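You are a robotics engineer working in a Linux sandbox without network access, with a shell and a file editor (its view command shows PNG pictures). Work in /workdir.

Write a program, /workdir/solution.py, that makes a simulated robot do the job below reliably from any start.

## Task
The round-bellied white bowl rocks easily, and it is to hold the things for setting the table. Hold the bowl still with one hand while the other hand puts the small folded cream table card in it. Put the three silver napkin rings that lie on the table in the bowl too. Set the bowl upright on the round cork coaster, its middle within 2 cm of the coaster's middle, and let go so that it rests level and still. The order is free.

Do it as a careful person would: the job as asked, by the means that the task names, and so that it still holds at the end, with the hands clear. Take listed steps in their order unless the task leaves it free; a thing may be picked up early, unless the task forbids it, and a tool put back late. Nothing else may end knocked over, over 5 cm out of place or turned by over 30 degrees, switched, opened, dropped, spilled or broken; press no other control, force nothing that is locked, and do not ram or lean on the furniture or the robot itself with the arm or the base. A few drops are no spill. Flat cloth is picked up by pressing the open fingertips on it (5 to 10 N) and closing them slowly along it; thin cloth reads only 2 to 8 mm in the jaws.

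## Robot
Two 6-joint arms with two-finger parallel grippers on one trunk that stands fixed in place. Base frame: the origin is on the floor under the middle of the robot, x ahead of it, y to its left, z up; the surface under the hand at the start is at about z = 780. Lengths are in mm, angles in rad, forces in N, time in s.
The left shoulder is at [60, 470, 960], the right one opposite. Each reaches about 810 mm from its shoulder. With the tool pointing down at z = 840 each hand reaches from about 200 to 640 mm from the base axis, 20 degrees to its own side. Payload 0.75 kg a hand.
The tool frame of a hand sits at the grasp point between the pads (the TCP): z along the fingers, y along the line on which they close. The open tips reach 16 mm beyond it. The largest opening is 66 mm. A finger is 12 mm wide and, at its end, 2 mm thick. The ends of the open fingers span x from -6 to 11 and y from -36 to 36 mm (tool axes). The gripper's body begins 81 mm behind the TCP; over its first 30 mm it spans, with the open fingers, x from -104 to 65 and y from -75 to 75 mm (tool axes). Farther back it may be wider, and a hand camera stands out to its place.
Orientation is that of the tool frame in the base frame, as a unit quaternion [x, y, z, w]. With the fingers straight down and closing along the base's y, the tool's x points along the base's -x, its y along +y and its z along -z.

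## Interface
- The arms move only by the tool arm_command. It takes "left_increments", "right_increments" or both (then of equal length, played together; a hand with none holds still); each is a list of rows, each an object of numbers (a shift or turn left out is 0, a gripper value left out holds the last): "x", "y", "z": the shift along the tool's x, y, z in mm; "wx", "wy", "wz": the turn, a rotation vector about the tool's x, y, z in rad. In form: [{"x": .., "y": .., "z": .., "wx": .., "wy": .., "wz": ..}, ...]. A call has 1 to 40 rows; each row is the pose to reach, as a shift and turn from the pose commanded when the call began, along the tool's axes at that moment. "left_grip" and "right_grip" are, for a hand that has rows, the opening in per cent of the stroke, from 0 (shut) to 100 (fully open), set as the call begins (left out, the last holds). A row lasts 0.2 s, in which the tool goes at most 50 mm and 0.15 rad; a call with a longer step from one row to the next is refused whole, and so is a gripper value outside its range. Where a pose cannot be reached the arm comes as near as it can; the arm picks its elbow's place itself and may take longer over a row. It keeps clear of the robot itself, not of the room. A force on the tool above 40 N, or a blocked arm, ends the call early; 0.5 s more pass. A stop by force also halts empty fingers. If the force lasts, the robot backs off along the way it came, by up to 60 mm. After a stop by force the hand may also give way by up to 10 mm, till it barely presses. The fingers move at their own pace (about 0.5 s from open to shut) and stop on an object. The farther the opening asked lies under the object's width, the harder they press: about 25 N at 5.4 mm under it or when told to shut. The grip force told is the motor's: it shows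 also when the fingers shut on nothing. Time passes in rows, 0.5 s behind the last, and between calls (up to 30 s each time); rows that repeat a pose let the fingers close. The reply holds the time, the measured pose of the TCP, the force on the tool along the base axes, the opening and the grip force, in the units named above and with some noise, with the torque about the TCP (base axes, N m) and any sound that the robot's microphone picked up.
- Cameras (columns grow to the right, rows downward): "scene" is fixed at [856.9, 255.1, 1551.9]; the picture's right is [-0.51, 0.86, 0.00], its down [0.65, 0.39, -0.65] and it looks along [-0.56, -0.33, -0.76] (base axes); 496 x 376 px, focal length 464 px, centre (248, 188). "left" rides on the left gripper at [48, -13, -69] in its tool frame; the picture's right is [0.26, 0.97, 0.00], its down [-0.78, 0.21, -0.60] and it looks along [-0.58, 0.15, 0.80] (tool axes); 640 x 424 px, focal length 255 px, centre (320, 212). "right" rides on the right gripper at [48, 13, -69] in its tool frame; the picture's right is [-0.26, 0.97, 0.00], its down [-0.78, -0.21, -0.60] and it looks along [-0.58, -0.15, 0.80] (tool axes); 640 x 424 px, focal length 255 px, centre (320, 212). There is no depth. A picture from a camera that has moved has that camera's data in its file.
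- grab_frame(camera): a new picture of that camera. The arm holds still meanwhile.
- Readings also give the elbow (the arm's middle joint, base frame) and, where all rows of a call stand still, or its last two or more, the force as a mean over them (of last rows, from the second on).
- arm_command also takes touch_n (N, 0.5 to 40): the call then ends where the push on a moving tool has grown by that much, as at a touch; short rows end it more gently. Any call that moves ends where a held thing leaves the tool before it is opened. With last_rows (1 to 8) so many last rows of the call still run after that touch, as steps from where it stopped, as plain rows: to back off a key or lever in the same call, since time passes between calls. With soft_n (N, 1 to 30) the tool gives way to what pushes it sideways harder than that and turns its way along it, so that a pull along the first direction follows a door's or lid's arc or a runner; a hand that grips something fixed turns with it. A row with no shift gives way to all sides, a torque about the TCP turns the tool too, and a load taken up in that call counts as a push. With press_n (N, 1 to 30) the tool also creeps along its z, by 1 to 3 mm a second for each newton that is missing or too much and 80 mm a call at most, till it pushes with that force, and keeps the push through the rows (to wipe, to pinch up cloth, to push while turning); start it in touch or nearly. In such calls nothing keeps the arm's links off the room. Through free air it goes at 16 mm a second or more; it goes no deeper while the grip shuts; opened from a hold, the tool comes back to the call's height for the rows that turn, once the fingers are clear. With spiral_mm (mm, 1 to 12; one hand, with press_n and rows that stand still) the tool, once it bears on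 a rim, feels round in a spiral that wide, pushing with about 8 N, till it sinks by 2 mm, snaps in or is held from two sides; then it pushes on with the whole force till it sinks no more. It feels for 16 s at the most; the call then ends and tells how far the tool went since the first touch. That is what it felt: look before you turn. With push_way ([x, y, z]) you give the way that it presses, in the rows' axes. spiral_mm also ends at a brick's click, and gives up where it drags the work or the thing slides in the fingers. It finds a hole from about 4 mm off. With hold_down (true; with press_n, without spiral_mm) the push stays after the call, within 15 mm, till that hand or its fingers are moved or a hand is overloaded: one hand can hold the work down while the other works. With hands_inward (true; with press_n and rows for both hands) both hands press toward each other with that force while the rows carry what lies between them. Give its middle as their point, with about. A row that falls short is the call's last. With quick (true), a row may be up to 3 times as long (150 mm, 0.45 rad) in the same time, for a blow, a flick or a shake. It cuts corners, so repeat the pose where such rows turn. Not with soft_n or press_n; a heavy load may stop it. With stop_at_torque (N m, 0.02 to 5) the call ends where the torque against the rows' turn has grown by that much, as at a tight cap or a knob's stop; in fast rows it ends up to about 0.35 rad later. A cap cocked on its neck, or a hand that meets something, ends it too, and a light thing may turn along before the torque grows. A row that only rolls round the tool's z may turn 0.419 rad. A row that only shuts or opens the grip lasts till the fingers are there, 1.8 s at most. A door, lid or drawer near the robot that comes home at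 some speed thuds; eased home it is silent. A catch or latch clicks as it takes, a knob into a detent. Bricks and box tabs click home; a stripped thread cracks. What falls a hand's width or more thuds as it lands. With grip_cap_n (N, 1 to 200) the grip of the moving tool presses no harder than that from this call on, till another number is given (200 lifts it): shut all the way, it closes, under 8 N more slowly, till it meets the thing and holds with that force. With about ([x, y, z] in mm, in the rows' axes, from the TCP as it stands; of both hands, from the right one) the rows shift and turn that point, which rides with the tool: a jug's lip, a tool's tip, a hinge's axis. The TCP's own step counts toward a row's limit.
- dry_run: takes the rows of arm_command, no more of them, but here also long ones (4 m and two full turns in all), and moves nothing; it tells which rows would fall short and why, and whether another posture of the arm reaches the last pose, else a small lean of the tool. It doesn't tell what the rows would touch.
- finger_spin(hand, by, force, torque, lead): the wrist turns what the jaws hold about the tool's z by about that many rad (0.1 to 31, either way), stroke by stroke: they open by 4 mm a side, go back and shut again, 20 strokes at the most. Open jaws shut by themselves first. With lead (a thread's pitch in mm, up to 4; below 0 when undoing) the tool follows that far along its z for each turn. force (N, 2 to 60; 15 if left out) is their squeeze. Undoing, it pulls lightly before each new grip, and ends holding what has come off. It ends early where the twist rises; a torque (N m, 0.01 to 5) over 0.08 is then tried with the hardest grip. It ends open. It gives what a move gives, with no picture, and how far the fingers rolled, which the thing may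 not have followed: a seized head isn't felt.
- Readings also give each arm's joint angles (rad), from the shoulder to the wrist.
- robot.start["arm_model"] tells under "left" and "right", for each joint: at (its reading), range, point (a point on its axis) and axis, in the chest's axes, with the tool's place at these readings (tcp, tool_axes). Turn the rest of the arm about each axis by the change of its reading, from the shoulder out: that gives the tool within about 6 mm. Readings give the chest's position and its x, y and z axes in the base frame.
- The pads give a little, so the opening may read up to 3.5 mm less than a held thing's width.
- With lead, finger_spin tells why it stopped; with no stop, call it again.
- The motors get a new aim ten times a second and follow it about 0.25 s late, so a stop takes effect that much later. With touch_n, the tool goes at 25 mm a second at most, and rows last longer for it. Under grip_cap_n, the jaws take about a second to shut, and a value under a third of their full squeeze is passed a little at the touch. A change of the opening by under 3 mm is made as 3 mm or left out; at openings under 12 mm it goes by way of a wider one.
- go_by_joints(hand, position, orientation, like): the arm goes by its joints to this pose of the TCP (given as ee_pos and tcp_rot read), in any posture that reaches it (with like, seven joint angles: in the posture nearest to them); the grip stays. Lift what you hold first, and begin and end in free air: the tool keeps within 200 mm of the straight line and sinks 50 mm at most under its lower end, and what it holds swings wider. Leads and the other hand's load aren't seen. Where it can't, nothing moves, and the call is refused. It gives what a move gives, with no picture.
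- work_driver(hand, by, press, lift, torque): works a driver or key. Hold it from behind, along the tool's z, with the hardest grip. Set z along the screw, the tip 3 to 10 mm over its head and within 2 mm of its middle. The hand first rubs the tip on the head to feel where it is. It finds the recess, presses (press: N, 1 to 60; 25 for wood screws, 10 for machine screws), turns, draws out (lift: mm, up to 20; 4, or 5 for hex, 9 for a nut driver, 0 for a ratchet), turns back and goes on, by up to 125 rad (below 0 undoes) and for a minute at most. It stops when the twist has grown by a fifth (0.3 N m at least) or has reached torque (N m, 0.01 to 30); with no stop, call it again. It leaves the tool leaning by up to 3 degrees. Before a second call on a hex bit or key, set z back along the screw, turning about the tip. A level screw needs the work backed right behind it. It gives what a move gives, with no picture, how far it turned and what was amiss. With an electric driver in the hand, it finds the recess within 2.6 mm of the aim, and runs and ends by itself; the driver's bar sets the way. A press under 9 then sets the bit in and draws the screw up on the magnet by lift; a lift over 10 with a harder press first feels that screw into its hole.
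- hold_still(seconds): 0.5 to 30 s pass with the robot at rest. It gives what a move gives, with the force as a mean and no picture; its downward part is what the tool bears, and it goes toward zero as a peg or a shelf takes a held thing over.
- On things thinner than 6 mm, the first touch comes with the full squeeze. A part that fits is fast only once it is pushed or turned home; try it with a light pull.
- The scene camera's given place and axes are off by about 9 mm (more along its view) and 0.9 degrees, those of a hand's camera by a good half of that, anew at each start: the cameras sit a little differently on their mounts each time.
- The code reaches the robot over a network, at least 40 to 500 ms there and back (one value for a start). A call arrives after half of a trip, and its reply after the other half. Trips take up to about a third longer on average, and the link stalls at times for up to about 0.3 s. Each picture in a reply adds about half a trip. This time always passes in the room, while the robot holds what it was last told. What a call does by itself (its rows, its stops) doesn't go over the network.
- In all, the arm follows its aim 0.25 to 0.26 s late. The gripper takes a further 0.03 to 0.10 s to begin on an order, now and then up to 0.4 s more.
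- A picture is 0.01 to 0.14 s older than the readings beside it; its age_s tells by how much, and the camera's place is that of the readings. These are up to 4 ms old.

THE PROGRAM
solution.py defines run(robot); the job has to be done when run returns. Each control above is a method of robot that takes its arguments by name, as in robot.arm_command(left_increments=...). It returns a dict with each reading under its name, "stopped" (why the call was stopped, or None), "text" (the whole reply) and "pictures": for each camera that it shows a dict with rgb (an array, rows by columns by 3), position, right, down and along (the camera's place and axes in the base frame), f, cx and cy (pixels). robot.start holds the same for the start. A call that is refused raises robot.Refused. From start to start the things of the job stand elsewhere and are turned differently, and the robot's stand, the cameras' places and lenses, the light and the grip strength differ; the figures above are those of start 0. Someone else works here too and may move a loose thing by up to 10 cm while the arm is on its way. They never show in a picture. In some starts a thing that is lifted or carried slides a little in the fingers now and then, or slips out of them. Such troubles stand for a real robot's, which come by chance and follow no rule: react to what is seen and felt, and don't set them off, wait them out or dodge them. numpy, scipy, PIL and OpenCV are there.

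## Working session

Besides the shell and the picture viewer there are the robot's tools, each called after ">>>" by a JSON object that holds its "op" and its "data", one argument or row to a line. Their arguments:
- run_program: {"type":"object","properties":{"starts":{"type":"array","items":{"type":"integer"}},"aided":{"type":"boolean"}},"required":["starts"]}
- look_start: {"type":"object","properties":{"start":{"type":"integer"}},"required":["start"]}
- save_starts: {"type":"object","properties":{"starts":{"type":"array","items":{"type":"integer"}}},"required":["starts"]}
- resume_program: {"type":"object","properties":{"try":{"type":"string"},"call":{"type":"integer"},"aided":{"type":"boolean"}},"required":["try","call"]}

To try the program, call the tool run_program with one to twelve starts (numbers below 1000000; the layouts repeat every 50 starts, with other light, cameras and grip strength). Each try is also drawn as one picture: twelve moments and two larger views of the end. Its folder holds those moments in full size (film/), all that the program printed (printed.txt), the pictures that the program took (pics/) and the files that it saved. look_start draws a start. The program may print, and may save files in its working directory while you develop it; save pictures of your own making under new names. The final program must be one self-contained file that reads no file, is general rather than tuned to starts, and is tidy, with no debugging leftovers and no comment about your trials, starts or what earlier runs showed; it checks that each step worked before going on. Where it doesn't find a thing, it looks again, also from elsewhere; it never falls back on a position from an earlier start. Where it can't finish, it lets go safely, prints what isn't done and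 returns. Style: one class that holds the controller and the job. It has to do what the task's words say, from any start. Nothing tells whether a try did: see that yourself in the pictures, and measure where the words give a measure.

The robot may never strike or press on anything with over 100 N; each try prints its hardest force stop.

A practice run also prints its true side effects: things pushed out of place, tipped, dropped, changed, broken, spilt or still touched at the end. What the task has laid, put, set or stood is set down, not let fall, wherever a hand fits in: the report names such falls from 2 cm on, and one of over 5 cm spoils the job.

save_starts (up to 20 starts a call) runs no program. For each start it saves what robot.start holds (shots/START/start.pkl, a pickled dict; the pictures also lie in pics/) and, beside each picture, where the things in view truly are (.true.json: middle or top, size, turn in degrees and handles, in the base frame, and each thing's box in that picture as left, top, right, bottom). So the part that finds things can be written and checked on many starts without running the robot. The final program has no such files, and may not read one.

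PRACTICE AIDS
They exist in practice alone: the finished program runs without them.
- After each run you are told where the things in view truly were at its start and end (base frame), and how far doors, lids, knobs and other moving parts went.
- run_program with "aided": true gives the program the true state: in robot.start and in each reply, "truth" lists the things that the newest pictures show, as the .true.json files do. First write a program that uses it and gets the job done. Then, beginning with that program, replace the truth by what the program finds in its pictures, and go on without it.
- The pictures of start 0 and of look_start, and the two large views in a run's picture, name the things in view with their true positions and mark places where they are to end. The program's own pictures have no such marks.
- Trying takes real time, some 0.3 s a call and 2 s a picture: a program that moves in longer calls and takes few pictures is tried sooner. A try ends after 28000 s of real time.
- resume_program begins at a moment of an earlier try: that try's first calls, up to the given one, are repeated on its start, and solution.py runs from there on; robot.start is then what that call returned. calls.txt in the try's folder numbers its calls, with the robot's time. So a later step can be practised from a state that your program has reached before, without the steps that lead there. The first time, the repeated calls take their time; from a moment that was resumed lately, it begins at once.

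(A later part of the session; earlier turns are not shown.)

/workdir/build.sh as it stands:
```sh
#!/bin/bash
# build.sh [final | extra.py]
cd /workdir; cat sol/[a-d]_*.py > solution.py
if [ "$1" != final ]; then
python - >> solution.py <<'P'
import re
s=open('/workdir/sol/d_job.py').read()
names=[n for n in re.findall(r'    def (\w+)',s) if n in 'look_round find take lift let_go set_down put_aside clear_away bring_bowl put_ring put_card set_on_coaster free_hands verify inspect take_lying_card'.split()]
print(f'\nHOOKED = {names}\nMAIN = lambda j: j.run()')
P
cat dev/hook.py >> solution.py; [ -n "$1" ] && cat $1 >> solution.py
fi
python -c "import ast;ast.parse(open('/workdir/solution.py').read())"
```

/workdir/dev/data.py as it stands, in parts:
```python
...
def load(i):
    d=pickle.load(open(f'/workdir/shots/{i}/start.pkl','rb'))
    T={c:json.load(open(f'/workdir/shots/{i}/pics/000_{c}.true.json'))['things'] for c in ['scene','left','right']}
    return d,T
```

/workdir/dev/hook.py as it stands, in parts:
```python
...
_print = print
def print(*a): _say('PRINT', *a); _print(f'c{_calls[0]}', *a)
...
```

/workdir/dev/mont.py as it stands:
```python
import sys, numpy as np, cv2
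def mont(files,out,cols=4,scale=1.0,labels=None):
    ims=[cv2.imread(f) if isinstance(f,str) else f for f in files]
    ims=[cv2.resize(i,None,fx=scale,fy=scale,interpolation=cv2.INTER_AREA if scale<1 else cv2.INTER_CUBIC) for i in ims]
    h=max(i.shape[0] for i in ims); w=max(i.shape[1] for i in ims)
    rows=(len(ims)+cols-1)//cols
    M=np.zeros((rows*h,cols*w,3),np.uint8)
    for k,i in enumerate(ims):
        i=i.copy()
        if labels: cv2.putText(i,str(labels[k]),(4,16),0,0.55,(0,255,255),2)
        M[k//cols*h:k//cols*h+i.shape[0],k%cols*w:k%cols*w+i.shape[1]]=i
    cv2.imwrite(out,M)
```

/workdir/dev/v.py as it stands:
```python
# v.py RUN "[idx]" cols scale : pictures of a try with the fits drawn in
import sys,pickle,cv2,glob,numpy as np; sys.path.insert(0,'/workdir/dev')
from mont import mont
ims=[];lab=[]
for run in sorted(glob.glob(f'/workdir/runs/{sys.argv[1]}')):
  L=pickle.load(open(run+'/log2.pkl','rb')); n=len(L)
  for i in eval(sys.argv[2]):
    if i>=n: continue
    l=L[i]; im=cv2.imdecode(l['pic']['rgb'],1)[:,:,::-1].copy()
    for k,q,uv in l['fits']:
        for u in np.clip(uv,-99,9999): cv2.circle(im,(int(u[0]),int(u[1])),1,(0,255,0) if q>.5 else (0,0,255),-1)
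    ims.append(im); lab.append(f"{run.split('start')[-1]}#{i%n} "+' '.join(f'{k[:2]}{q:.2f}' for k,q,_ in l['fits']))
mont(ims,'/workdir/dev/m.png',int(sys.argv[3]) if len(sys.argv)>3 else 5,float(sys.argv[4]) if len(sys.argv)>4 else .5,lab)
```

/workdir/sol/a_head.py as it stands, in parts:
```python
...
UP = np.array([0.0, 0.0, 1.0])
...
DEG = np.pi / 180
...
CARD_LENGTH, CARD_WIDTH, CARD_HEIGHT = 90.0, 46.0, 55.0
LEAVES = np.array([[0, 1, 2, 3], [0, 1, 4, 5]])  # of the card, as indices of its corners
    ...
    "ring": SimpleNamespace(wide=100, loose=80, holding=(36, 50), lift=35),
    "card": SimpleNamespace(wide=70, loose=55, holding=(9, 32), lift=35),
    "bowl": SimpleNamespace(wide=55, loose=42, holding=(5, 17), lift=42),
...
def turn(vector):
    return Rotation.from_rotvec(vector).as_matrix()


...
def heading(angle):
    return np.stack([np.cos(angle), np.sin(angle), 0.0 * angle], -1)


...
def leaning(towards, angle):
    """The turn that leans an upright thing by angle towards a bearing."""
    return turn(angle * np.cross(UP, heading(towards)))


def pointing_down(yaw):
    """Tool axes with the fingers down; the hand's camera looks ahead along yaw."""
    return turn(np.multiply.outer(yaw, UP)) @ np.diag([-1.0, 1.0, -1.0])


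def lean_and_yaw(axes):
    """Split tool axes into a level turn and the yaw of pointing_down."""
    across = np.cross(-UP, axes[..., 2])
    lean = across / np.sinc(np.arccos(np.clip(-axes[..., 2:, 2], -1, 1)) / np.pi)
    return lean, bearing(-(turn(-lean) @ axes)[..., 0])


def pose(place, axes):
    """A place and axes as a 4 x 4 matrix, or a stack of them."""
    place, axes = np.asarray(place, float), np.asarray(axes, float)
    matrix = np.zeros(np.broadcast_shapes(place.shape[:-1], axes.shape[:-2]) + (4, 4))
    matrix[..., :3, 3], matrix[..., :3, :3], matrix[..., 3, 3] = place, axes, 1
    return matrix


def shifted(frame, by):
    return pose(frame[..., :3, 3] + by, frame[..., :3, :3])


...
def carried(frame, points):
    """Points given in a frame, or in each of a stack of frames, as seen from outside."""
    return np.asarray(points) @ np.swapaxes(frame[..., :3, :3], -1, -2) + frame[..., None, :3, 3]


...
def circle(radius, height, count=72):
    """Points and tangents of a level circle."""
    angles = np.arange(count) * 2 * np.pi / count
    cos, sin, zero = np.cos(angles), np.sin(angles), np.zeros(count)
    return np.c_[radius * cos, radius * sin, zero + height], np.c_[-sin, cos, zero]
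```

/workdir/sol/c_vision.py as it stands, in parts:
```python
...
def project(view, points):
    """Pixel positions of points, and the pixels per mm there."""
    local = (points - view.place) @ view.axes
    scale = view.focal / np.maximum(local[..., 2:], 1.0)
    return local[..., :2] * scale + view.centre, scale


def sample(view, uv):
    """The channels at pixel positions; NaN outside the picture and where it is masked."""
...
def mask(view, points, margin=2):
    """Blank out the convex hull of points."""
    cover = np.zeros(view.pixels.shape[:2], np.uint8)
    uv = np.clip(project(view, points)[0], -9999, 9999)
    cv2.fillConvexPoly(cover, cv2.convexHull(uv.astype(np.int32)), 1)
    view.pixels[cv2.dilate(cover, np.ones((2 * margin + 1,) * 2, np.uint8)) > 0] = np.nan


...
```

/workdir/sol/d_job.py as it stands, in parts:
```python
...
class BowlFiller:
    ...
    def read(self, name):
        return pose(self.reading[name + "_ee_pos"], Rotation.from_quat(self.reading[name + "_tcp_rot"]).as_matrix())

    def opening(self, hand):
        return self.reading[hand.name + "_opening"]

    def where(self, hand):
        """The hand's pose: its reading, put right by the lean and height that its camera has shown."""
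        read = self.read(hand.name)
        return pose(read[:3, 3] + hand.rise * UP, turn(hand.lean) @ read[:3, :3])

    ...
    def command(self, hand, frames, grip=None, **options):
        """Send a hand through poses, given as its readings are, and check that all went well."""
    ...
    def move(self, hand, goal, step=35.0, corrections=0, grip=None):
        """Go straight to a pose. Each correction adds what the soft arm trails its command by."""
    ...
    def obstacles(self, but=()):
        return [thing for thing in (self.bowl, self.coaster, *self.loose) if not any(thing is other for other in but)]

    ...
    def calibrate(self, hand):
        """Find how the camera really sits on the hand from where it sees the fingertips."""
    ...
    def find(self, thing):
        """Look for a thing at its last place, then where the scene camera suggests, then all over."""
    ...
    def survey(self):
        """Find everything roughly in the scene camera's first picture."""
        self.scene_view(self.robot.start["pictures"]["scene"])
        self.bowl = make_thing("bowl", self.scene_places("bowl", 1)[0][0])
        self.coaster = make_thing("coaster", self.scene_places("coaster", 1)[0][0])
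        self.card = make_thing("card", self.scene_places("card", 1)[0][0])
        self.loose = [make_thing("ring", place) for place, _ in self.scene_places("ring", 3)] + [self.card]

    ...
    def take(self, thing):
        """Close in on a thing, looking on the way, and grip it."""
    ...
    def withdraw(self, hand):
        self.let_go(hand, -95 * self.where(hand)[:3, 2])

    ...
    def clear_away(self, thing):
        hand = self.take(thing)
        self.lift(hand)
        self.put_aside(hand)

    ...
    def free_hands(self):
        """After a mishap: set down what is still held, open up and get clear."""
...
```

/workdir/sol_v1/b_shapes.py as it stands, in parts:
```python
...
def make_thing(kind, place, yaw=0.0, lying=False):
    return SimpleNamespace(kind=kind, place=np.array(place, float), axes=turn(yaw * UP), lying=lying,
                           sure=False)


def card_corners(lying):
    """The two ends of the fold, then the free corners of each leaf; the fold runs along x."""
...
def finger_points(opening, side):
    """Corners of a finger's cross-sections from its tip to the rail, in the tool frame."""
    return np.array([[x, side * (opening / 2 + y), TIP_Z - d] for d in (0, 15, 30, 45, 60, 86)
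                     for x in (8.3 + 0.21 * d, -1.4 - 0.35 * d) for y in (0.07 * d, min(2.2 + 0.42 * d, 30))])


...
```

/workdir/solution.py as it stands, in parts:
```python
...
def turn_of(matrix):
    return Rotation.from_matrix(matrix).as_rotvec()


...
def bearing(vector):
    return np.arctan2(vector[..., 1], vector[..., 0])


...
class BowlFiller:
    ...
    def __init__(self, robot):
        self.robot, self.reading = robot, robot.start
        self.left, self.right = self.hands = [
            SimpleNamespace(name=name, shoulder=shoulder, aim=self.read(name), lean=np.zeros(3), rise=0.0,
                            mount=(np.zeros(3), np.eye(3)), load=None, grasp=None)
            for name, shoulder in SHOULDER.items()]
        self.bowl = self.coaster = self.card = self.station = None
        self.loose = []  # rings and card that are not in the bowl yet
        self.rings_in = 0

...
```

View /workdir/dev/m.png

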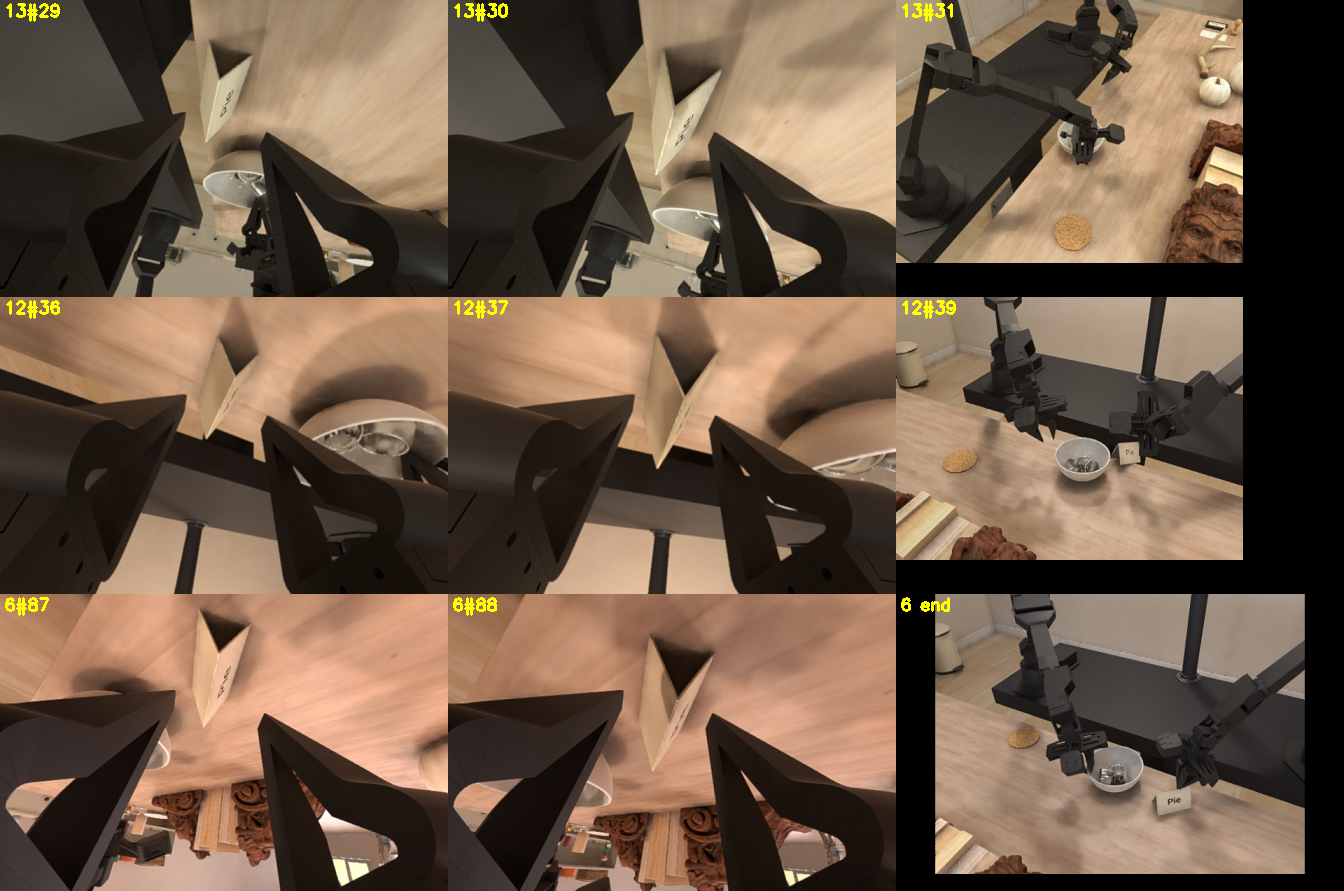

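```bash
cd /workdir; cat > dev/t9.py <<'E'
import glob,sys,re,pickle
exec(''.join(open(f).read() for f in sorted(glob.glob('/workdir/sol/[a-d]_*.py'))))
np.set_printoptions(precision=0,suppress=True,linewidth=200)
for d in sorted(glob.glob('runs/02[01]_*')):
    L=pickle.load(open(d+'/log2.pkl','rb')); seen=[]
    for l in L:
        g=l['hands']['left'].grasp
        if g is not None and g[2,3]>35 and not any(np.allclose(g,x) for x in seen): seen.append(g)
    print(d[5:],*[f"[{g[0,3]:.0f},{g[2,3]:.0f} roll{np.degrees(np.arcsin(g[2,1])):.0f} yaw{np.degrees(np.arcsin(g[0,1])):.0f}]" for g in seen])
E
python dev/t9.py; grep -n -A12 "^ 215.9 c131 let_go" runs/021_start12/trace.txt | cut -c1-120; grep heard runs/021_start12/trace.txt; grep -l heard runs/02*/trace.txt
```

```text
020_start0 [-17,43 roll-10 yaw4] [-18,41 roll-0 yaw0]
020_start1 [19,42 roll-0 yaw0] [18,44 roll-0 yaw-0]
020_start2 [18,41 roll-0 yaw-0] [20,41 roll0 yaw-0]
020_start3 [-19,43 roll-0 yaw-0] [-17,44 roll-0 yaw-0] [-20,43 roll-0 yaw-0] [-18,44 roll0 yaw0]
021_start10 [-20,40 roll0 yaw0]
021_start11 [19,42 roll5 yaw2]
021_start12 [19,42 roll-0 yaw-0]
021_start13 [19,41 roll-9 yaw-4]
021_start14 [-17,42 roll-9 yaw3] [-18,43 roll-5 yaw2]
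021_start17 [-17,43 roll-0 yaw-0] [-18,43 roll-0 yaw0]
021_start4
021_start5 [-15,44 roll-10 yaw3] [-17,44 roll-0 yaw-0]
021_start6 [-17,43 roll-0 yaw1] [-17,42 roll0 yaw0] [-17,44 roll-0 yaw0] [-19,43 roll-0 yaw0] [-16,44 roll-0 yaw-0] [-18,44 roll-0 yaw0] [-16,44 roll-0 yaw-0] [-17,44 roll-0 yaw0]
021_start7 [20,46 roll0 yaw0] [18,43 roll1 yaw-0] [19,44 roll0 yaw-0]
021_start8 [-18,43 roll-0 yaw0] [-17,43 roll0 yaw-0]
021_start9 [-19,43 roll-10 yaw3] [-18,42 roll0 yaw0] [-19,43 roll-0 yaw0] [-15,44 roll0 yaw-0] [-17,43 roll-0 yaw0] [-16,45 roll-0 yaw-0] [-17,43 roll-0 yaw0] [-17,44 roll0 yaw-0] [-18,44 roll-0 yaw0]
179: 215.9 c131 let_go right
180- 215.9 c132       cmd r 5 [374. -89. 836.] o 28.1 F [5. 5. 1.]
181- 218.1 c133       cmd r 8 [ 386. -108.  911.] o 28.1 F [-2. -0. -9.]
182- 220.4 c134   TRUE after bowl [338. -21. 814.] tilt 0 ring[-20.  18. 816.]t57 ring[ 29.  18. 820.]t29 ring[ -7. -11.
183- 220.4 c134 find card[258.  43.]
184- 220.4 c134 look_round card[258.  43.]
185- 220.4 c135       cmd r 11 [ 293. -418.  995.] o 28.1 F [12.  4.  1.]
186- 223.6 c136       cmd l 10 [242.  81. 996.] o 65.9 F [-8. 15. -6.]
187- 226.3 c137     seek #40 card 135 q0.48 s1.00 [229.  42. 789.] d [-30.  -1.   9.] tilt [-1.  2.] 0.5s
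188- 226.3 c137 look_round card[258.  43.]
189- 226.3 c138       cmd l 13 [218.  42. 996.] o 65.9 F [-7. 17. -7.]
190- 230.3 c139     seek #41 card 135 q0.48 s1.00 [228.  85. 774.] d [-30.  42.  -6.] tilt [ 1. -2.] 0.4s
191- 230.3 c140       cmd l 13 [ 292.  420. 1003.] o 65.9 F [ 8. -3. -0.]
 286.1 c174       cmd r 2 [ 283. -423.  984.] o 65.9 F [12.  4.  4.] heard: thud, thud
runs/021_start12/trace.txt
runs/021_start13/trace.txt
```

```bash
cd /workdir; python dev/v.py 021_start12 "[38,40,41,42,45,50]" 3 .65; sed -n 191,245p runs/021_start12/trace.txt | grep -v " cmd r" | cut -c1-110 | tail -22
```

```text
 263.1 c159 look_round card[258.  43.]
 263.1 c160       cmd l 14 [ 294.  420. 1002.] o 65.9 F [13. -3.  2.]
 268.9 c162     seek #51 card 135 q0.07 s0.80 [ 223. -203.  784.] d [-97.  49.   4.] tilt [-0.  1.] 0.1s
 268.9 c162 look_round card[258.  43.]
 271.2 c164       cmd l 8 [463. 271. 996.] o 65.9 F [-17.   7.  -6.]
 273.6 c165     seek #52 card 135 q0.00 s1.00 [500. 252. 780.] d [0. 0. 0.] tilt [0. 0.] 0.1s
 273.6 c165 look_round card[258.  43.]
 273.6 c166       cmd l 8 [282. 425. 993.] o 65.9 F [12. -3.  2.]
 276.2 c167     seek #53 card 135 q0.03 s0.83 [243. 398. 780.] d [-77. -22.   0.] tilt [ 0. -0.] 0.1s
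 276.2 c167 look_round card[258.  43.]
 279.0 c169     seek #54 card 135 q0.01 s1.00 [ 539. -278.  781.] d [ 39. -26.   1.] tilt [-0. -0.] 0.1s
 279.0 c169 look_round card[258.  43.]
 281.7 c171       cmd l 7 [458. 424. 992.] o 65.9 F [-16.   1.  -6.]
 283.8 c172     seek #55 card 135 q0.10 s0.93 [615. 357. 786.] d [115. -63.   6.] tilt [0. 0.] 0.2s
 283.8 c172 look_round card[258.  43.]
 283.8 c173       cmd l 6 [ 293.  423. 1000.] o 65.9 F [12. -2.  1.]
 287.2 c175     seek #56 card 135 q0.06 s0.52 [ 214. -506.  781.] d [-106.  -86.    1.] tilt [-0.  0.] 0.1s
 287.2 c175 look_round card[258.  43.]
 289.9 c177     seek #57 card 135 q0.02 s0.98 [ 461. -338.  782.] d [-39.  82.   2.] tilt [ 0. -0.] 0.0s
 289.9 c177 PRINT the card is nowhere to be seen
 289.9 c177 free_hands
 289.9 c177 find card[258.  43.]
```

View /workdir/dev/m.png

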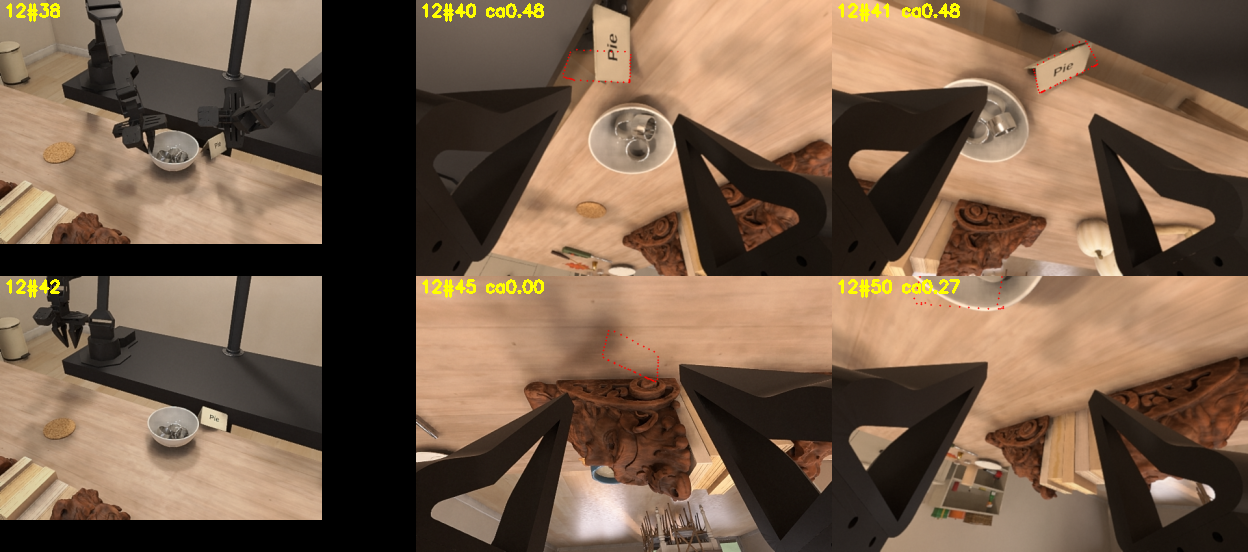

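```bash
cd /workdir; cat > dev/x_grip.py <<'E'
def MAIN(j):
    global grips
    for h in j.hands: j.calibrate(h)
    j.survey()
    for t in j.obstacles():
        if not t.sure: j.find(t)
    g0=grips; card=j.card
    j.station=np.array([340,-60,780.])
    j.clear_away(card)
    for depth,pitch,roll in [(12,20,0),(12,0,0),(12,20,12),(12,20,22),(0,20,0),(22,20,0),(12,20,0)]:
        def grips(t):
            yaw=np.array([0,180])*DEG
            axes=pointing_down(yaw)@turn([0,-pitch*DEG,0])@turn([roll*DEG,0,0])
            return pose((CARD_HEIGHT-depth)*UP-pitch*heading(yaw),axes),np.zeros(2)
        out=[]
        try:
            if not card.sure and not j.find(card): break
            h=j.take(card); out.append(f'{j.opening(h):.1f}')
            j.move(h,shifted(j.where(h),24*UP),12); out.append(f'lift {j.opening(h):.1f}')
            for F in (3,3,5,5,8,8,12,12,18,25):
                j.command(h,np.array([h.aim]*10),0,grip_cap_n=F); out.append(f"{F}:{j.opening(h):.1f}/{j.reading['left_gripper_force']:.0f}")
            j.move(h,shifted(j.where(h),-20*UP),6); j.withdraw(h)
        except RuntimeError as e:
            out.append('LOST'); j.free_hands(); card.sure=False
        _print(depth,pitch,roll,*out)
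E
sed -i 's/"card": SimpleNamespace(wide=70, loose=55, holding=(9, 32)/"card": SimpleNamespace(wide=70, loose=55, holding=(5, 38)/' sol/a_head.py; ./build.sh dev/x_grip.py
```

```text
(no output)
```

>>> {"op": "run_program", "data": {
  "starts": [10,6],
  "aided": true
}}

```text
start 10: the program ran to its end; ended at 341 s after 173 calls; force stops 0; side effects: tent card broken; picture: runs/022_start10/film.png
truly, at the start (base frame, mm): cereal bowl middle [505.0, -23.0, 814.0], turned -96.0 degrees; table card middle [451.0, 169.0, 808.0], turned 27.0 degrees; bowl top [505.0, -23.0, 788.0], turned -96.0 degrees; napkin ring middle [571.0, 121.0, 794.0], turned -130.0 degrees; napkin ring middle [275.0, 352.0, 794.0], turned -42.0 degrees; napkin ring middle [280.0, 219.0, 794.0], turned 89.0 degrees; coaster top [502.0, -321.0, 786.0], turned 83.0 degrees; dark carved bookend middle [739.0, 174.0, 878.0], turned -180.0 degrees; medium white pumpkin middle [645.0, 465.0, 833.0], turned -172.0 degrees; short tan coverless book middle [742.0, 34.0, 853.0], turned 0.0 degrees
truly, at the end (base frame, mm): cereal bowl middle [505.0, -23.0, 814.0], turned -96.0 degrees; table card middle [418.0, 170.0, 808.0], turned -46.0 degrees; bowl top [505.0, -23.0, 788.0], turned -96.0 degrees; napkin ring middle [571.0, 121.0, 794.0], turned -130.0 degrees; napkin ring middle [280.0, 219.0, 794.0], turned 89.0 degrees; coaster top [502.0, -321.0, 786.0], turned 83.0 degrees; coaster middle [502.0, -321.0, 783.0], turned 83.0 degrees; dark carved bookend middle [739.0, 174.0, 878.0], turned -180.0 degrees; medium white pumpkin middle [645.0, 465.0, 833.0], turned -172.0 degrees; short tan coverless book middle [742.0, 34.0, 853.0], turned 0.0 degrees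; short pale coverless book middle [743.0, 1.0, 854.0], turned 0.0 degrees; lighter gas slider middle [589.0, -621.0, 802.0], slid to 0.0 (shut 0.0, open 12.0); tall coverless book middle [743.0, -28.0, 864.0], turned 0.0 degrees; green candle lighter middle [675.0, -627.0, 790.0], turned 0.0 degrees; glue-stained coverless book middle [741.0, -60.0, 860.0], turned 0.0 degrees
truly, parts that move: lighter gas slider slides from 0 (shut) to 12 (open) mm: 0 at the start, 0 to 0 on the way, 0 at the end; lighter trigger slides from 0 (shut) to 9 (open) mm: -0 at the start, -0 to -0 on the way, -0 at the end
12 20 0 23.8 lift 23.8 3:23.8/1 3:23.8/2 5:21.1/4 5:21.1/3 8:19.5/7 8:19.5/6 12:18.2/11 12:18.2/11 18:16.2/16 25:16.2/16
12 0 0 22.4 lift 22.1 3:22.1/1 3:22.1/2 5:20.1/4 5:20.1/4 8:18.5/7 8:18.5/7 12:17.5/11 12:17.5/11 18:16.8/16 25:16.8/15
12 20 12 22.1 lift 21.1 3:21.1/3 3:21.1/3 5:19.8/4 5:19.8/3 8:17.8/7 8:17.8/7 12:16.5/11 12:16.5/11 18:15.5/16 25:15.5/17
12 20 22 29.0 LOST
0 20 0 20.8 lift 20.8 3:20.8/2 3:20.8/2 5:18.8/4 5:18.5/4 8:17.2/7 8:17.2/7 12:16.2/12 12:16.2/11 18:14.9/17 25:14.9/17
22 20 0 35.6 lift 35.3 3:35.3/2 3:35.3/2 5:31.4/4 5:31.4/4 8:29.0/6 8:29.0/6 12:27.4/10 12:27.4/11 18:26.7/14 25:25.4/18
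12 20 0 28.7 lift 28.7 3:28.7/2 3:28.7/2 5:26.1/3 5:26.1/3 8:23.8/7 8:23.8/7 12:22.4/11 12:22.4/11 18:21.8/15 25:21.1/19

start 6: the program ran to its end; ended at 287 s after 151 calls; force stops 0; side effects: tent card broken; picture: runs/022_start6/film.png
truly, at the start (base frame, mm): cereal bowl middle [347.0, -179.0, 814.0], turned 60.0 degrees; table card middle [398.0, 19.0, 808.0], turned -178.0 degrees; bowl top [347.0, -179.0, 788.0], turned 60.0 degrees; napkin ring middle [523.0, -107.0, 794.0], turned -57.0 degrees; napkin ring middle [332.0, 155.0, 794.0], turned 97.0 degrees; napkin ring middle [406.0, 209.0, 794.0], turned 99.0 degrees; coaster top [295.0, -368.0, 786.0], turned -62.0 degrees; coaster middle [295.0, -368.0, 783.0], turned -62.0 degrees; dark carved bookend middle [739.0, 74.0, 878.0], turned -180.0 degrees
truly, at the end (base frame, mm): cereal bowl middle [347.0, -179.0, 814.0], turned 60.0 degrees; table card middle [398.0, 51.0, 808.0], turned 133.0 degrees; bowl top [347.0, -179.0, 788.0], turned 60.0 degrees; napkin ring middle [523.0, -107.0, 794.0], turned -57.0 degrees; napkin ring middle [332.0, 155.0, 794.0], turned 97.0 degrees; napkin ring middle [406.0, 209.0, 794.0], turned 99.0 degrees; coaster top [295.0, -368.0, 786.0], turned -62.0 degrees; coaster middle [295.0, -368.0, 783.0], turned -62.0 degrees; dark carved bookend middle [739.0, 74.0, 878.0], turned -180.0 degrees; short tan coverless book middle [742.0, -66.0, 853.0], turned 0.0 degrees; short pale coverless book middle [743.0, -99.0, 854.0], turned 0.0 degrees; tall coverless book middle [743.0, -128.0, 864.0], turned 0.0 degrees
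12 20 0 17.7 lift 18.5 3:18.5/4 3:18.5/3 5:18.5/3 5:18.5/3 8:17.0/5 8:17.0/6 12:15.9/10 12:15.9/10 18:13.4/16 25:13.1/33
12 0 0 20.3 lift 21.3 3:21.2/4 3:21.2/5 5:21.2/4 5:21.3/5 8:20.5/6 8:20.5/6 12:18.9/12 12:18.9/11 18:17.8/16 25:15.3/19
12 20 12 LOST
12 20 22 LOST
0 20 0 13.8 lift 13.8 3:13.8/2 3:13.8/2 5:13.8/2 5:13.8/2 8:13.7/6 8:13.7/7 12:13.5/13 12:13.5/13 18:13.3/15 25:12.0/25
22 20 0 24.1 lift 24.4 3:24.4/3 3:24.4/2 5:24.4/3 5:24.4/3 8:21.8/5 8:21.8/5 12:20.0/11 12:20.0/11 18:19.2/16 25:15.0/21
12 20 0 16.6 lift 16.9 3:16.9/3 3:16.9/3 5:16.9/3 5:16.9/3 8:15.3/6 8:15.3/5 12:14.0/10 12:14.0/9 18:13.5/16 25:13.3/33
```

```bash
cd /workdir
for s in 6 9; do grep -A9 "take card" runs/021_start$s/trace.txt | grep -B3 -E " o (1|2)[0-9]\.[0-9]" | grep -E "seek|o (1|2)[0-9]\." | cut -c12-110 | paste - - | cut -c1-175; done;  grep -A9 "take card" runs/021_start6/trace.txt | tail -9 | cut -c1-120
```

```text
     seek #6 card 15 q0.82 s1.00 [395.  25. 782.] d [0. 1. 2.] tilt [ 0. -1.] 0.0s	       cmd l 5 [378.  22. 819.] o 20.4 F [ 1. -4.  2.]
     seek #32 card 15 q0.78 s1.00 [428.  83. 778.] d [ 2.  1. -2.] tilt [-0.  1.] 0.0s	       cmd l 5 [414.  93. 824.] o 19.6 F [-8.  8.  2.]
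       cmd l 5 [410.  96. 844.] o 19.8 F [-2.  1. -8.]	     seek #40 card 15 q0.79 s1.00 [333. 128. 779.] d [ 3.  0. -1.] tilt [-1.  0.] 0.0s
       cmd l 5 [321. 140. 825.] o 18.9 F [-4.  6.  5.]	     seek #48 card 15 q0.81 s1.00 [304. 129. 778.] d [ 3.  0. -2.] tilt [-1.  0.] 0.0s
       cmd l 5 [292. 143. 825.] o 20.3 F [-4.  5.  2.]	       cmd l 5 [289. 146. 851.] o 20.3 F [ -1.   2. -10.]
     seek #56 card 15 q0.86 s1.00 [333. 143. 779.] d [ 3.  1. -1.] tilt [0. 0.] 0.0s	       cmd l 5 [322. 155. 826.] o 16.9 F [-5.  4.  4.]
     seek #64 card 15 q0.79 s1.00 [334. 141. 779.] d [ 3.  1. -1.] tilt [-1.  0.] 0.0s	       cmd l 5 [321. 153. 825.] o 20.2 F [-2.  2.  3.]
       cmd l 5 [318. 156. 852.] o 20.2 F [  0.   2. -10.]	     seek #72 card 15 q0.85 s1.00 [335. 143. 778.] d [ 2.  1. -2.] tilt [0. 1.] 0.0s
       cmd l 5 [323. 154. 826.] o 19.6 F [-3.  4.  2.]	       cmd l 5 [319. 157. 852.] o 19.6 F [ -1.   2. -10.]
     seek #80 card 15 q0.86 s1.00 [336. 143. 778.] d [ 3.  1. -2.] tilt [0. 0.] 0.0s	       cmd l 5 [324. 154. 825.] o 18.9 F [-2.  2.  4.]
       cmd l 5 [321. 157. 851.] o 19.2 F [-0.  2. -9.]	     seek #88 card 15 q0.82 s1.00 [335. 143. 779.] d [ 2.  1. -1.] tilt [0. 0.] 0.0s
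       cmd l 5 [323. 156. 824.] o 22.4 F [-6.  5.  3.]	
     seek #15 card 15 q0.72 s1.00 [333. -68. 779.] d [ 1.  1. -1.] tilt [-0.  0.] 0.0s	       cmd l 5 [317. -79. 822.] o 19.7 F [-2.  8.  4.]
       cmd l 5 [317. -78. 843.] o 19.5 F [  4. -14.  -3.]	     seek #41 card 15 q0.74 s1.00 [395.  99. 779.] d [ 2.  0. -1.] tilt [0. 0.] 0.0s
       cmd l 5 [385. 113. 824.] o 19.9 F [-4.  2.  3.]	     seek #45 card 15 q0.84 s1.00 [379. 129. 778.] d [ 4. -0. -2.] tilt [-0.  0.] 0.0s
       cmd l 5 [364. 141. 822.] o 19.9 F [-5.  4.  4.]	     seek #53 card 15 q0.80 s0.96 [334. 143. 779.] d [ 3. -0. -1.] tilt [-1.  0.] 0.0s
       cmd l 5 [323. 154. 825.] o 18.7 F [-3.  5.  1.]	       cmd l 5 [321. 157. 851.] o 18.7 F [-0.  1. -9.]
     seek #61 card 15 q0.79 s1.00 [305. 128. 778.] d [ 4.  0. -2.] tilt [-0.  0.] 0.0s	       cmd l 5 [294. 141. 823.] o 22.1 F [-6.  5.  2.]
     seek #69 card 15 q0.81 s1.00 [334. 141. 779.] d [ 3.  0. -1.] tilt [0. 0.] 0.0s	       cmd l 5 [324. 153. 824.] o 19.5 F [ 2. -3.  4.]
     seek #77 card 15 q0.75 s0.96 [335. 140. 778.] d [ 3.  0. -2.] tilt [0. 0.] 0.0s	       cmd l 5 [322. 153. 822.] o 20.8 F [-4.  3.  4.]
       cmd l 5 [320. 155. 848.] o 20.8 F [ -0.   0. -10.]	     seek #85 card 15 q0.82 s1.00 [335. 141. 778.] d [ 4. -1. -2.] tilt [0. 0.] 0.0s
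       cmd l 5 [324. 155. 824.] o 20.8 F [-4.  6.  1.]	     seek #93 card 15 q0.82 s1.00 [335. 142. 778.] d [ 4. -0. -2.] tilt [0. 0.] 0.0s
       cmd l 5 [323. 156. 823.] o 19.1 F [-5.  5.  2.]	       cmd l 5 [320. 160. 848.] o 20.2 F [ -1.   0. -11.]
 500.3 c332       cmd l 8 [295. 193. 934.] o 46.3 F [-6.  9. -1.]
 502.5 c333       cmd l 3 [306. 181. 906.] o 46.3 F [ 1. -1.  7.]
 503.7 c334     seek #87 card 35 q0.87 s1.00 [332. 142. 781.] d [-3. -3.  1.] tilt [-0. -0.] 0.1s
 503.7 c335       cmd l 5 [308. 168. 854.] o 46.3 F [-6. 10.  4.]
 505.5 c336     seek #88 card 15 q0.82 s1.00 [335. 143. 779.] d [ 2.  1. -1.] tilt [0. 0.] 0.0s
 505.5 c337       cmd l 5 [320. 156. 824.] o 46.3 F [-8.  8.  4.]
 507.3 c338       cmd l 2 [322. 157. 824.] o 46.3 F [-9.  8.  4.]
 508.3 c339       cmd l 5 [323. 156. 824.] o 22.4 F [-6.  5.  3.]
 511.8 c339 lift left
```

```bash
cd /workdir; for s in 5 6 7 8 9 10 11 14 17; do echo $s $(awk '/put_card/{p=1} /lift left/{if(p)q=1} /let_go left|PRINT/{if(q)exit} q&&/seek/{print $4,$5,$7,$8,$9,$14,$15,$16,$17}' runs/021_start$s/trace.txt | sed 's/seek//;s/bowl//' ); done | cut -c1-200; python - <<'E'
import sys,pickle,cv2,numpy as np; sys.path.insert(0,'dev')
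from mont import mont
ims=[];lab=[]
for s,idx in((6,(33,34,35)),(9,(46,47,48))):
    L=pickle.load(open(f'runs/021_start{s}/log2.pkl','rb'))
    for i in idx:
        l=L[i]; im=cv2.imdecode(l['pic']['rgb'],1)[:,:,::-1].copy()
        for k,q,uv in l['fits']:
            for u in np.clip(uv,-99,9999): cv2.circle(im,(int(u[0]),int(u[1])),1,(0,0,255),-1)
        ims.append(im); lab.append(f'{s}#{i} '+' '.join(f'{q:.2f}' for k,q,_ in l['fits']))
mont(ims,'dev/m.png',3,.75,lab)
E
```

```text
5 #39 q0.33 s0.18 [345. 4. -3. 3.] tilt #40 q0.42 s0.29 [351. 5. 3. -2.] tilt #41 q0.83 s0.39 [345. 6. 10.] tilt [
6 #33 q0.19 s0.10 [342. 3. -8. 15.] tilt
7 #46 q0.39 s0.19 [339. -7. 3.] tilt [-1. #47 q0.70 s0.32 [339. 5. 0.] tilt [ #48 q0.73 s0.42 [340. 0. 0. -2.] tilt
8 #39 q0.89 s0.25 [337. 3. 0.] tilt [0. #40 q0.66 s0.29 [335. 1. 1.] tilt [-0. #41 q0.85 s0.40 [335. -2. -1.] tilt [0.
9 #46 q0.22 s0.14 [356. -3. -7.] tilt [-4.
10 #31 q0.59 s0.26 [342. 4. 9.] tilt [1. #32 q0.59 s0.32 [343. 1. 1. -0.] tilt #33 q0.78 s0.43 [345. 1. -2. -2.] tilt
11 #37 q0.94 s0.24 [360. 1. 4.] tilt [0. #38 q0.69 s0.28 [359. 0. -0. 1.] tilt #39 q0.96 s0.39 [358. 0. -0. -1.] tilt
14 #42 q1.00 s0.25 [348. 0. 1.] tilt [-1. #43 q0.73 s0.32 [349. 0. 1.] tilt [-0. #44 q0.93 s0.40 [347. -1. 0.] tilt [
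17 #43 q0.99 s0.26 [324. 3. 0.] tilt [0. #44 q0.71 s0.26 [325. 1. -0. -1.] tilt #45 q0.94 s0.38 [326. 2. -2. -3.] tilt
```

View /workdir/dev/m.png

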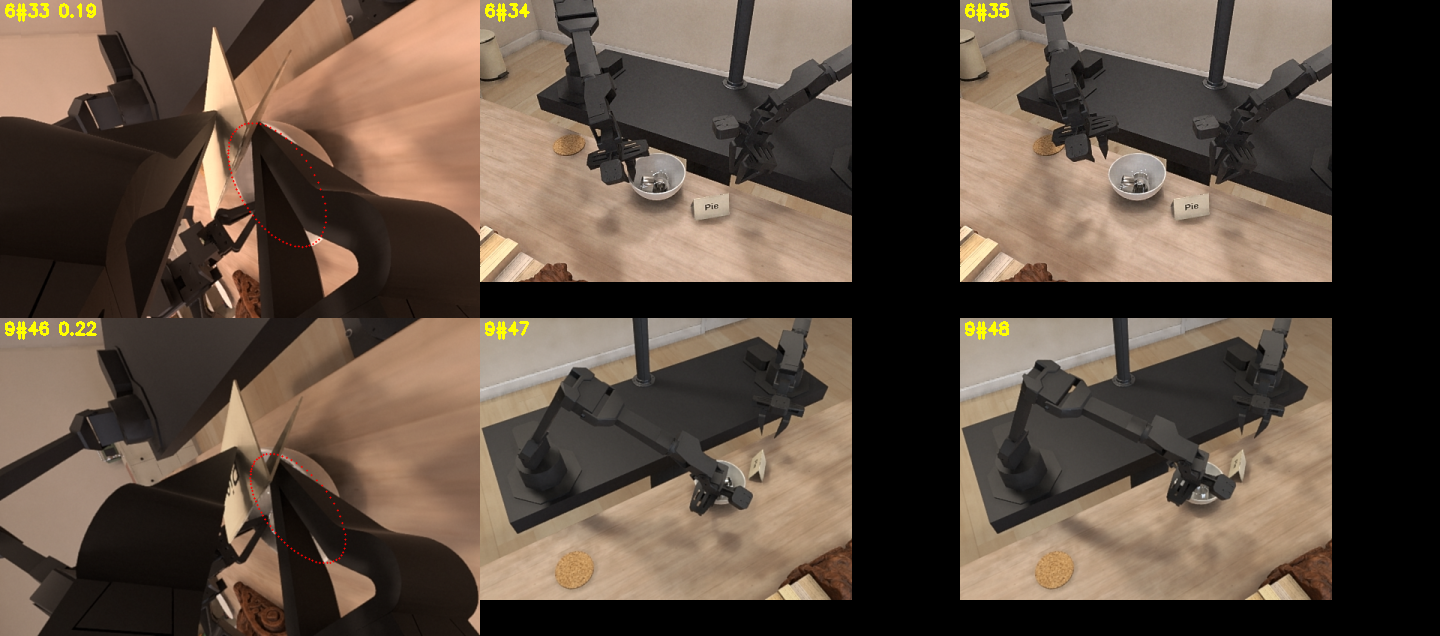

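```bash
cd /workdir; cat > dev/t10.py <<'E'
import glob,sys
exec(''.join(open(f).read() for f in sorted(glob.glob('/workdir/sol/[a-d]_*.py'))))
card=make_thing('card',[0,0,0]); g=grips(card)[0]; g=g[np.argmin(abs(g[:,2,1])+abs(g[:,0,1]))]
CA=np.array([[.26,.97,0],[-.78,.21,-.6],[-.58,.15,.8]]).T
def seen(before,ac,h,roll=50):
    side=0.; along,across=heading(side),heading(side+np.pi/2)
    axes=leaning(side+np.pi/2,roll*DEG)@pointing_down(side)@turn([0,-20*DEG,0]); mid=carried(np.linalg.inv(g),[27*UP])[0]
    T=pose(-before*along+ac*across+h*UP-axes@mid,axes)
    v=SimpleNamespace(place=carried(T,[[48,-13,-69]])[0],axes=axes@CA,focal=255,centre=np.array([320,212]),pixels=np.zeros((424,640,4),np.float32))
    for s in(-1,1): mask(v,carried(T,finger_points(20,s)))
    for p in card_corners(False)[LEAVES]: mask(v,carried(T@np.linalg.inv(g),p),4)
    P=circle(74.5,67)[0]; return np.isfinite(sample(v,project(v,P[None])[0]).bright).mean()
for h in(118,135,155):
  for ac in(-35,-12,15,45,80):
    print(h,ac,[round(100*seen(b,ac,h)) for b in(130,110,95,80,62,45,30,10)])
E
python dev/t10.py
```

```text
118 -35 [19, 15, 14, 12, 28, 38, 40, 35]
118 -12 [17, 14, 14, 21, 29, 36, 43, 47]
118 15 [17, 14, 17, 21, 31, 36, 43, 39]
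118 45 [17, 14, 18, 21, 28, 33, 39, 28]
118 80 [31, 33, 36, 49, 57, 54, 42, 36]
135 -35 [15, 12, 10, 28, 32, 38, 43, 39]
135 -12 [14, 12, 22, 29, 38, 40, 47, 56]
135 15 [14, 17, 24, 29, 35, 43, 46, 46]
135 45 [12, 17, 22, 28, 35, 39, 43, 32]
135 80 [25, 29, 33, 36, 43, 50, 36, 35]
155 -35 [12, 12, 28, 25, 31, 35, 38, 26]
155 -12 [11, 22, 29, 36, 39, 50, 57, 61]
155 15 [14, 24, 31, 35, 40, 49, 56, 62]
155 45 [17, 25, 29, 35, 39, 47, 54, 44]
155 80 [18, 19, 26, 29, 36, 44, 36, 36]
```

```bash
cd /workdir; grep -A14 "take ring" runs/021_start4/trace.txt | tail -15 | cut -c1-100 | grep -v seek; grep "out of reach," runs/021_start4/trace.txt | cut -c1-60,130-230 | head -3; python - <<'E'
import glob,pickle
exec(''.join(open(f).read() for f in sorted(glob.glob('/workdir/sol/[a-d]_*.py'))))
np.set_printoptions(precision=2,suppress=True,linewidth=200)
L=pickle.load(open('runs/021_start4/log2.pkl','rb')); l=L[-1]; print(l['r']['left_joint angles'],l['r']['left_elbow']); h=l['hands']['left']; print(h.aim,h.lean,h.rise, lean_and_yaw(h.aim[:3,:3]))
d=pickle.load(open('shots/4/start.pkl','rb')); m=d['arm_model']['left']
for j in (m['joints'] if 'joints' in m else m): print(j)
E
tail -9 runs/021_start4/calls.txt | cut -c1-200
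```

```text
 110.9 c 70 take ring[615.  55.]
 110.9 c 71       cmd l 18 [532.  76. 891.] o 65.9 F [ 10. -10.   0.]
 115.5 c 72       cmd l 2 [555.  72. 873.] o 65.9 F [-14.  15.   3.]
 116.6 c 74       cmd l 5 [586.  74. 833.] o 65.9 F [-17.  14.   6.]
 118.8 c 76       cmd l 5 [615.  64. 810.] o 65.9 F [-19.  18.   5.]
 120.8 c 77       cmd l 2 [616.  66. 809.] o 65.9 F [-16.  15.   5.]
 121.9 c 78       cmd l 5 [616.  66. 809.] o 43.7 F [-13.  11.   5.]
 123.9 c 78 lift left
 123.9 c 79       cmd l 5 [612.  70. 814.] o 43.7 F [  9. -10. -10.]
 125.6 c 79 put_aside left
 125.6 c 79 set_down left
 125.6 c 80       cmd l 7 [524. 137. 826.] o 43.7 F [ 13. -13.  -9.] left hand out of reach, approac
 127.5 c 80 PRINT the left hand stopped: out of reach
 125.6 c 80       cmd l 7 [524. 137. 826.] o 43.7 F [ 13. -1w 6 (row 6: the arm can't take that pose from this posture; short by 18.0 mm and 0.052 rad)
 127.5 c 81       cmd l 3 [523. 137. 830.] o 43.7 F [ 13. -1w 1 (row 1: the arm can't take that pose from this posture; short by 9.0 mm and 0.035 rad)
 128.5 c 82       cmd l 2 [521. 139. 831.] o 43.7 F [ 15. -1w 1 (row 1: the arm can't take that pose from this posture; short by 17.0 mm and 0.052 rad)
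[0.73, 0.84, 0.0, 1.216, -0.688, 0.452, 1.025] [256.1, 295.0, 1115.9]
[[ -0.7    0.26   0.67 588.51]
 [  0.14   0.96  -0.23  71.97]
 [ -0.7   -0.06  -0.71 831.97]
 [  0.     0.     0.     1.  ]] [ 0.06 -0.03  0.  ] -0.6044952659468663 (array([-0.25, -0.74,  0.  ]), np.float64(-0.23987689612684981))
at
range
point
axis
slides
tcp
tool_axes
79 125.6 s arm_command
80 127.5 s arm_command
81 128.5 s arm_command
82 129.4 s arm_command
83 130.4 s arm_command
84 131.3 s arm_command
85 132.3 s arm_command
86 133.5 s arm_command
87 134.4 s arm_command
```

```bash
cd /workdir; python - <<'E'
import pickle,numpy as np
np.set_printoptions(precision=2,suppress=True,linewidth=200)
d=pickle.load(open('shots/4/start.pkl','rb')); m=d['arm_model']['left']
for k in m: print(k,np.array(m[k]).round(2).tolist())
E
cat > dev/x.py <<'E'
def MAIN(j):
    h=j.left; T=j.read('left'); _print(j.reading['left_joint angles'],T[:3,3])
    def dry(goal,n=1):
        st=np.linalg.inv(T)@goal
        r=j.robot.dry_run(left_increments=[dict(zip(("x","y","z","wx","wy","wz"),map(float,(*st[:3,3],*turn_of(st[:3,:3])))))])
        return r['text'][:230]
    inward=-heading(bearing(T[:3,3]-h.shoulder))
    for name,g in [('in5',shifted(T,5*inward)),('in40',shifted(T,40*inward)),('in100',shifted(T,100*inward)),('up30',shifted(T,30*UP)),('steeper',pose(T[:3,3]+30*inward,leaning(bearing(-inward),10*DEG)@T[:3,:3]))]: _print(name,dry(g))
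E
./build.sh dev/x.py;  sed -i 's/aim=self.read(name)/aim=None/' solution.py
```

```text
at [0.89, 0.2, 0.0, 1.39, 0.0, 1.56, 0.89]
range [[-3.05, 3.05], [-1.82, 1.22], [0.0, 0.0], [0.03, 3.11], [-3.05, 3.05], [-1.83, 2.2], [-3.05, 3.05]]
point [[60.0, 470.0, -48.0], [60.0, 470.0, 0.0], [60.0, 470.0, 0.0], [134.9, 377.8, 281.8], [260.9, 222.6, 276.5], [324.0, 145.0, 273.8], [323.1, 145.9, 169.1]]
axis [[0.0, 0.0, -1.0], [0.78, 0.63, 0.0], [0.0, 0.0, 0.0], [0.78, 0.63, 0.0], [-0.63, 0.78, 0.03], [0.78, 0.63, -0.0], [0.01, -0.01, 1.0]]Traceback (most recent call last):
  File "<stdin>", line 4, in <module>
numpy._core._exceptions._UFuncOutputCastingError: Cannot cast ufunc 'multiply' output from dtype('float64') to dtype('bool') with casting rule 'same_kind'
```

>>> {"op": "resume_program", "data": {
  "try": "021_start4",
  "call": 80
}}

```text
start 4: the program ran to its end; ended at 129 s after 5 calls; force stops 0; side effects: napkin ring is still touched; picture: runs/023_start4/film.png
truly, at the start (base frame, mm): cereal bowl middle [496.0, -108.0, 814.0], turned -152.0 degrees; table card middle [329.0, 149.0, 808.0], turned 178.0 degrees; bowl top [496.0, -108.0, 788.0], turned -152.0 degrees; napkin ring middle [616.0, 60.0, 794.0], turned 172.0 degrees; napkin ring middle [343.0, 271.0, 794.0], turned 176.0 degrees; napkin ring middle [431.0, 256.0, 794.0], turned -145.0 degrees; coaster top [572.0, -281.0, 786.0], turned -171.0 degrees
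truly, at the end (base frame, mm): cereal bowl middle [343.0, -33.0, 814.0], turned -135.0 degrees; table card middle [329.0, 149.0, 808.0], turned 178.0 degrees; bowl top [343.0, -33.0, 788.0], turned -135.0 degrees; napkin ring middle [520.0, 132.0, 809.0], turned 155.0 degrees; napkin ring middle [360.0, -16.0, 814.0], turned 112.0 degrees; napkin ring middle [332.0, -32.0, 802.0], turned -90.0 degrees; coaster top [572.0, -281.0, 786.0], turned -171.0 degrees; dark carved bookend middle [789.0, 124.0, 878.0], turned -180.0 degrees; short tan coverless book middle [792.0, -16.0, 853.0], turned 0.0 degrees; short pale coverless book middle [793.0, -49.0, 854.0], turned 0.0 degrees; medium white pumpkin middle [695.0, 415.0, 833.0], turned -172.0 degrees; tall coverless book middle [793.0, -78.0, 864.0], turned 0.0 degrees; glue-stained coverless book middle [791.0, -110.0, 860.0], turned 0.0 degrees; coaster middle [572.0, -281.0, 783.0], turned -171.0 degrees; thin coverless book middle [793.0, -139.0, 865.0], turned 0.0 degrees
[0.627, 0.585, 0.0, 1.749, -0.243, 0.038, 0.323] [524. 137. 826.]
in5 every row is in reach
in40 every row is in reach
in100 every row is in reach
up30 every row is in reach
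steeper every row is in reach
```

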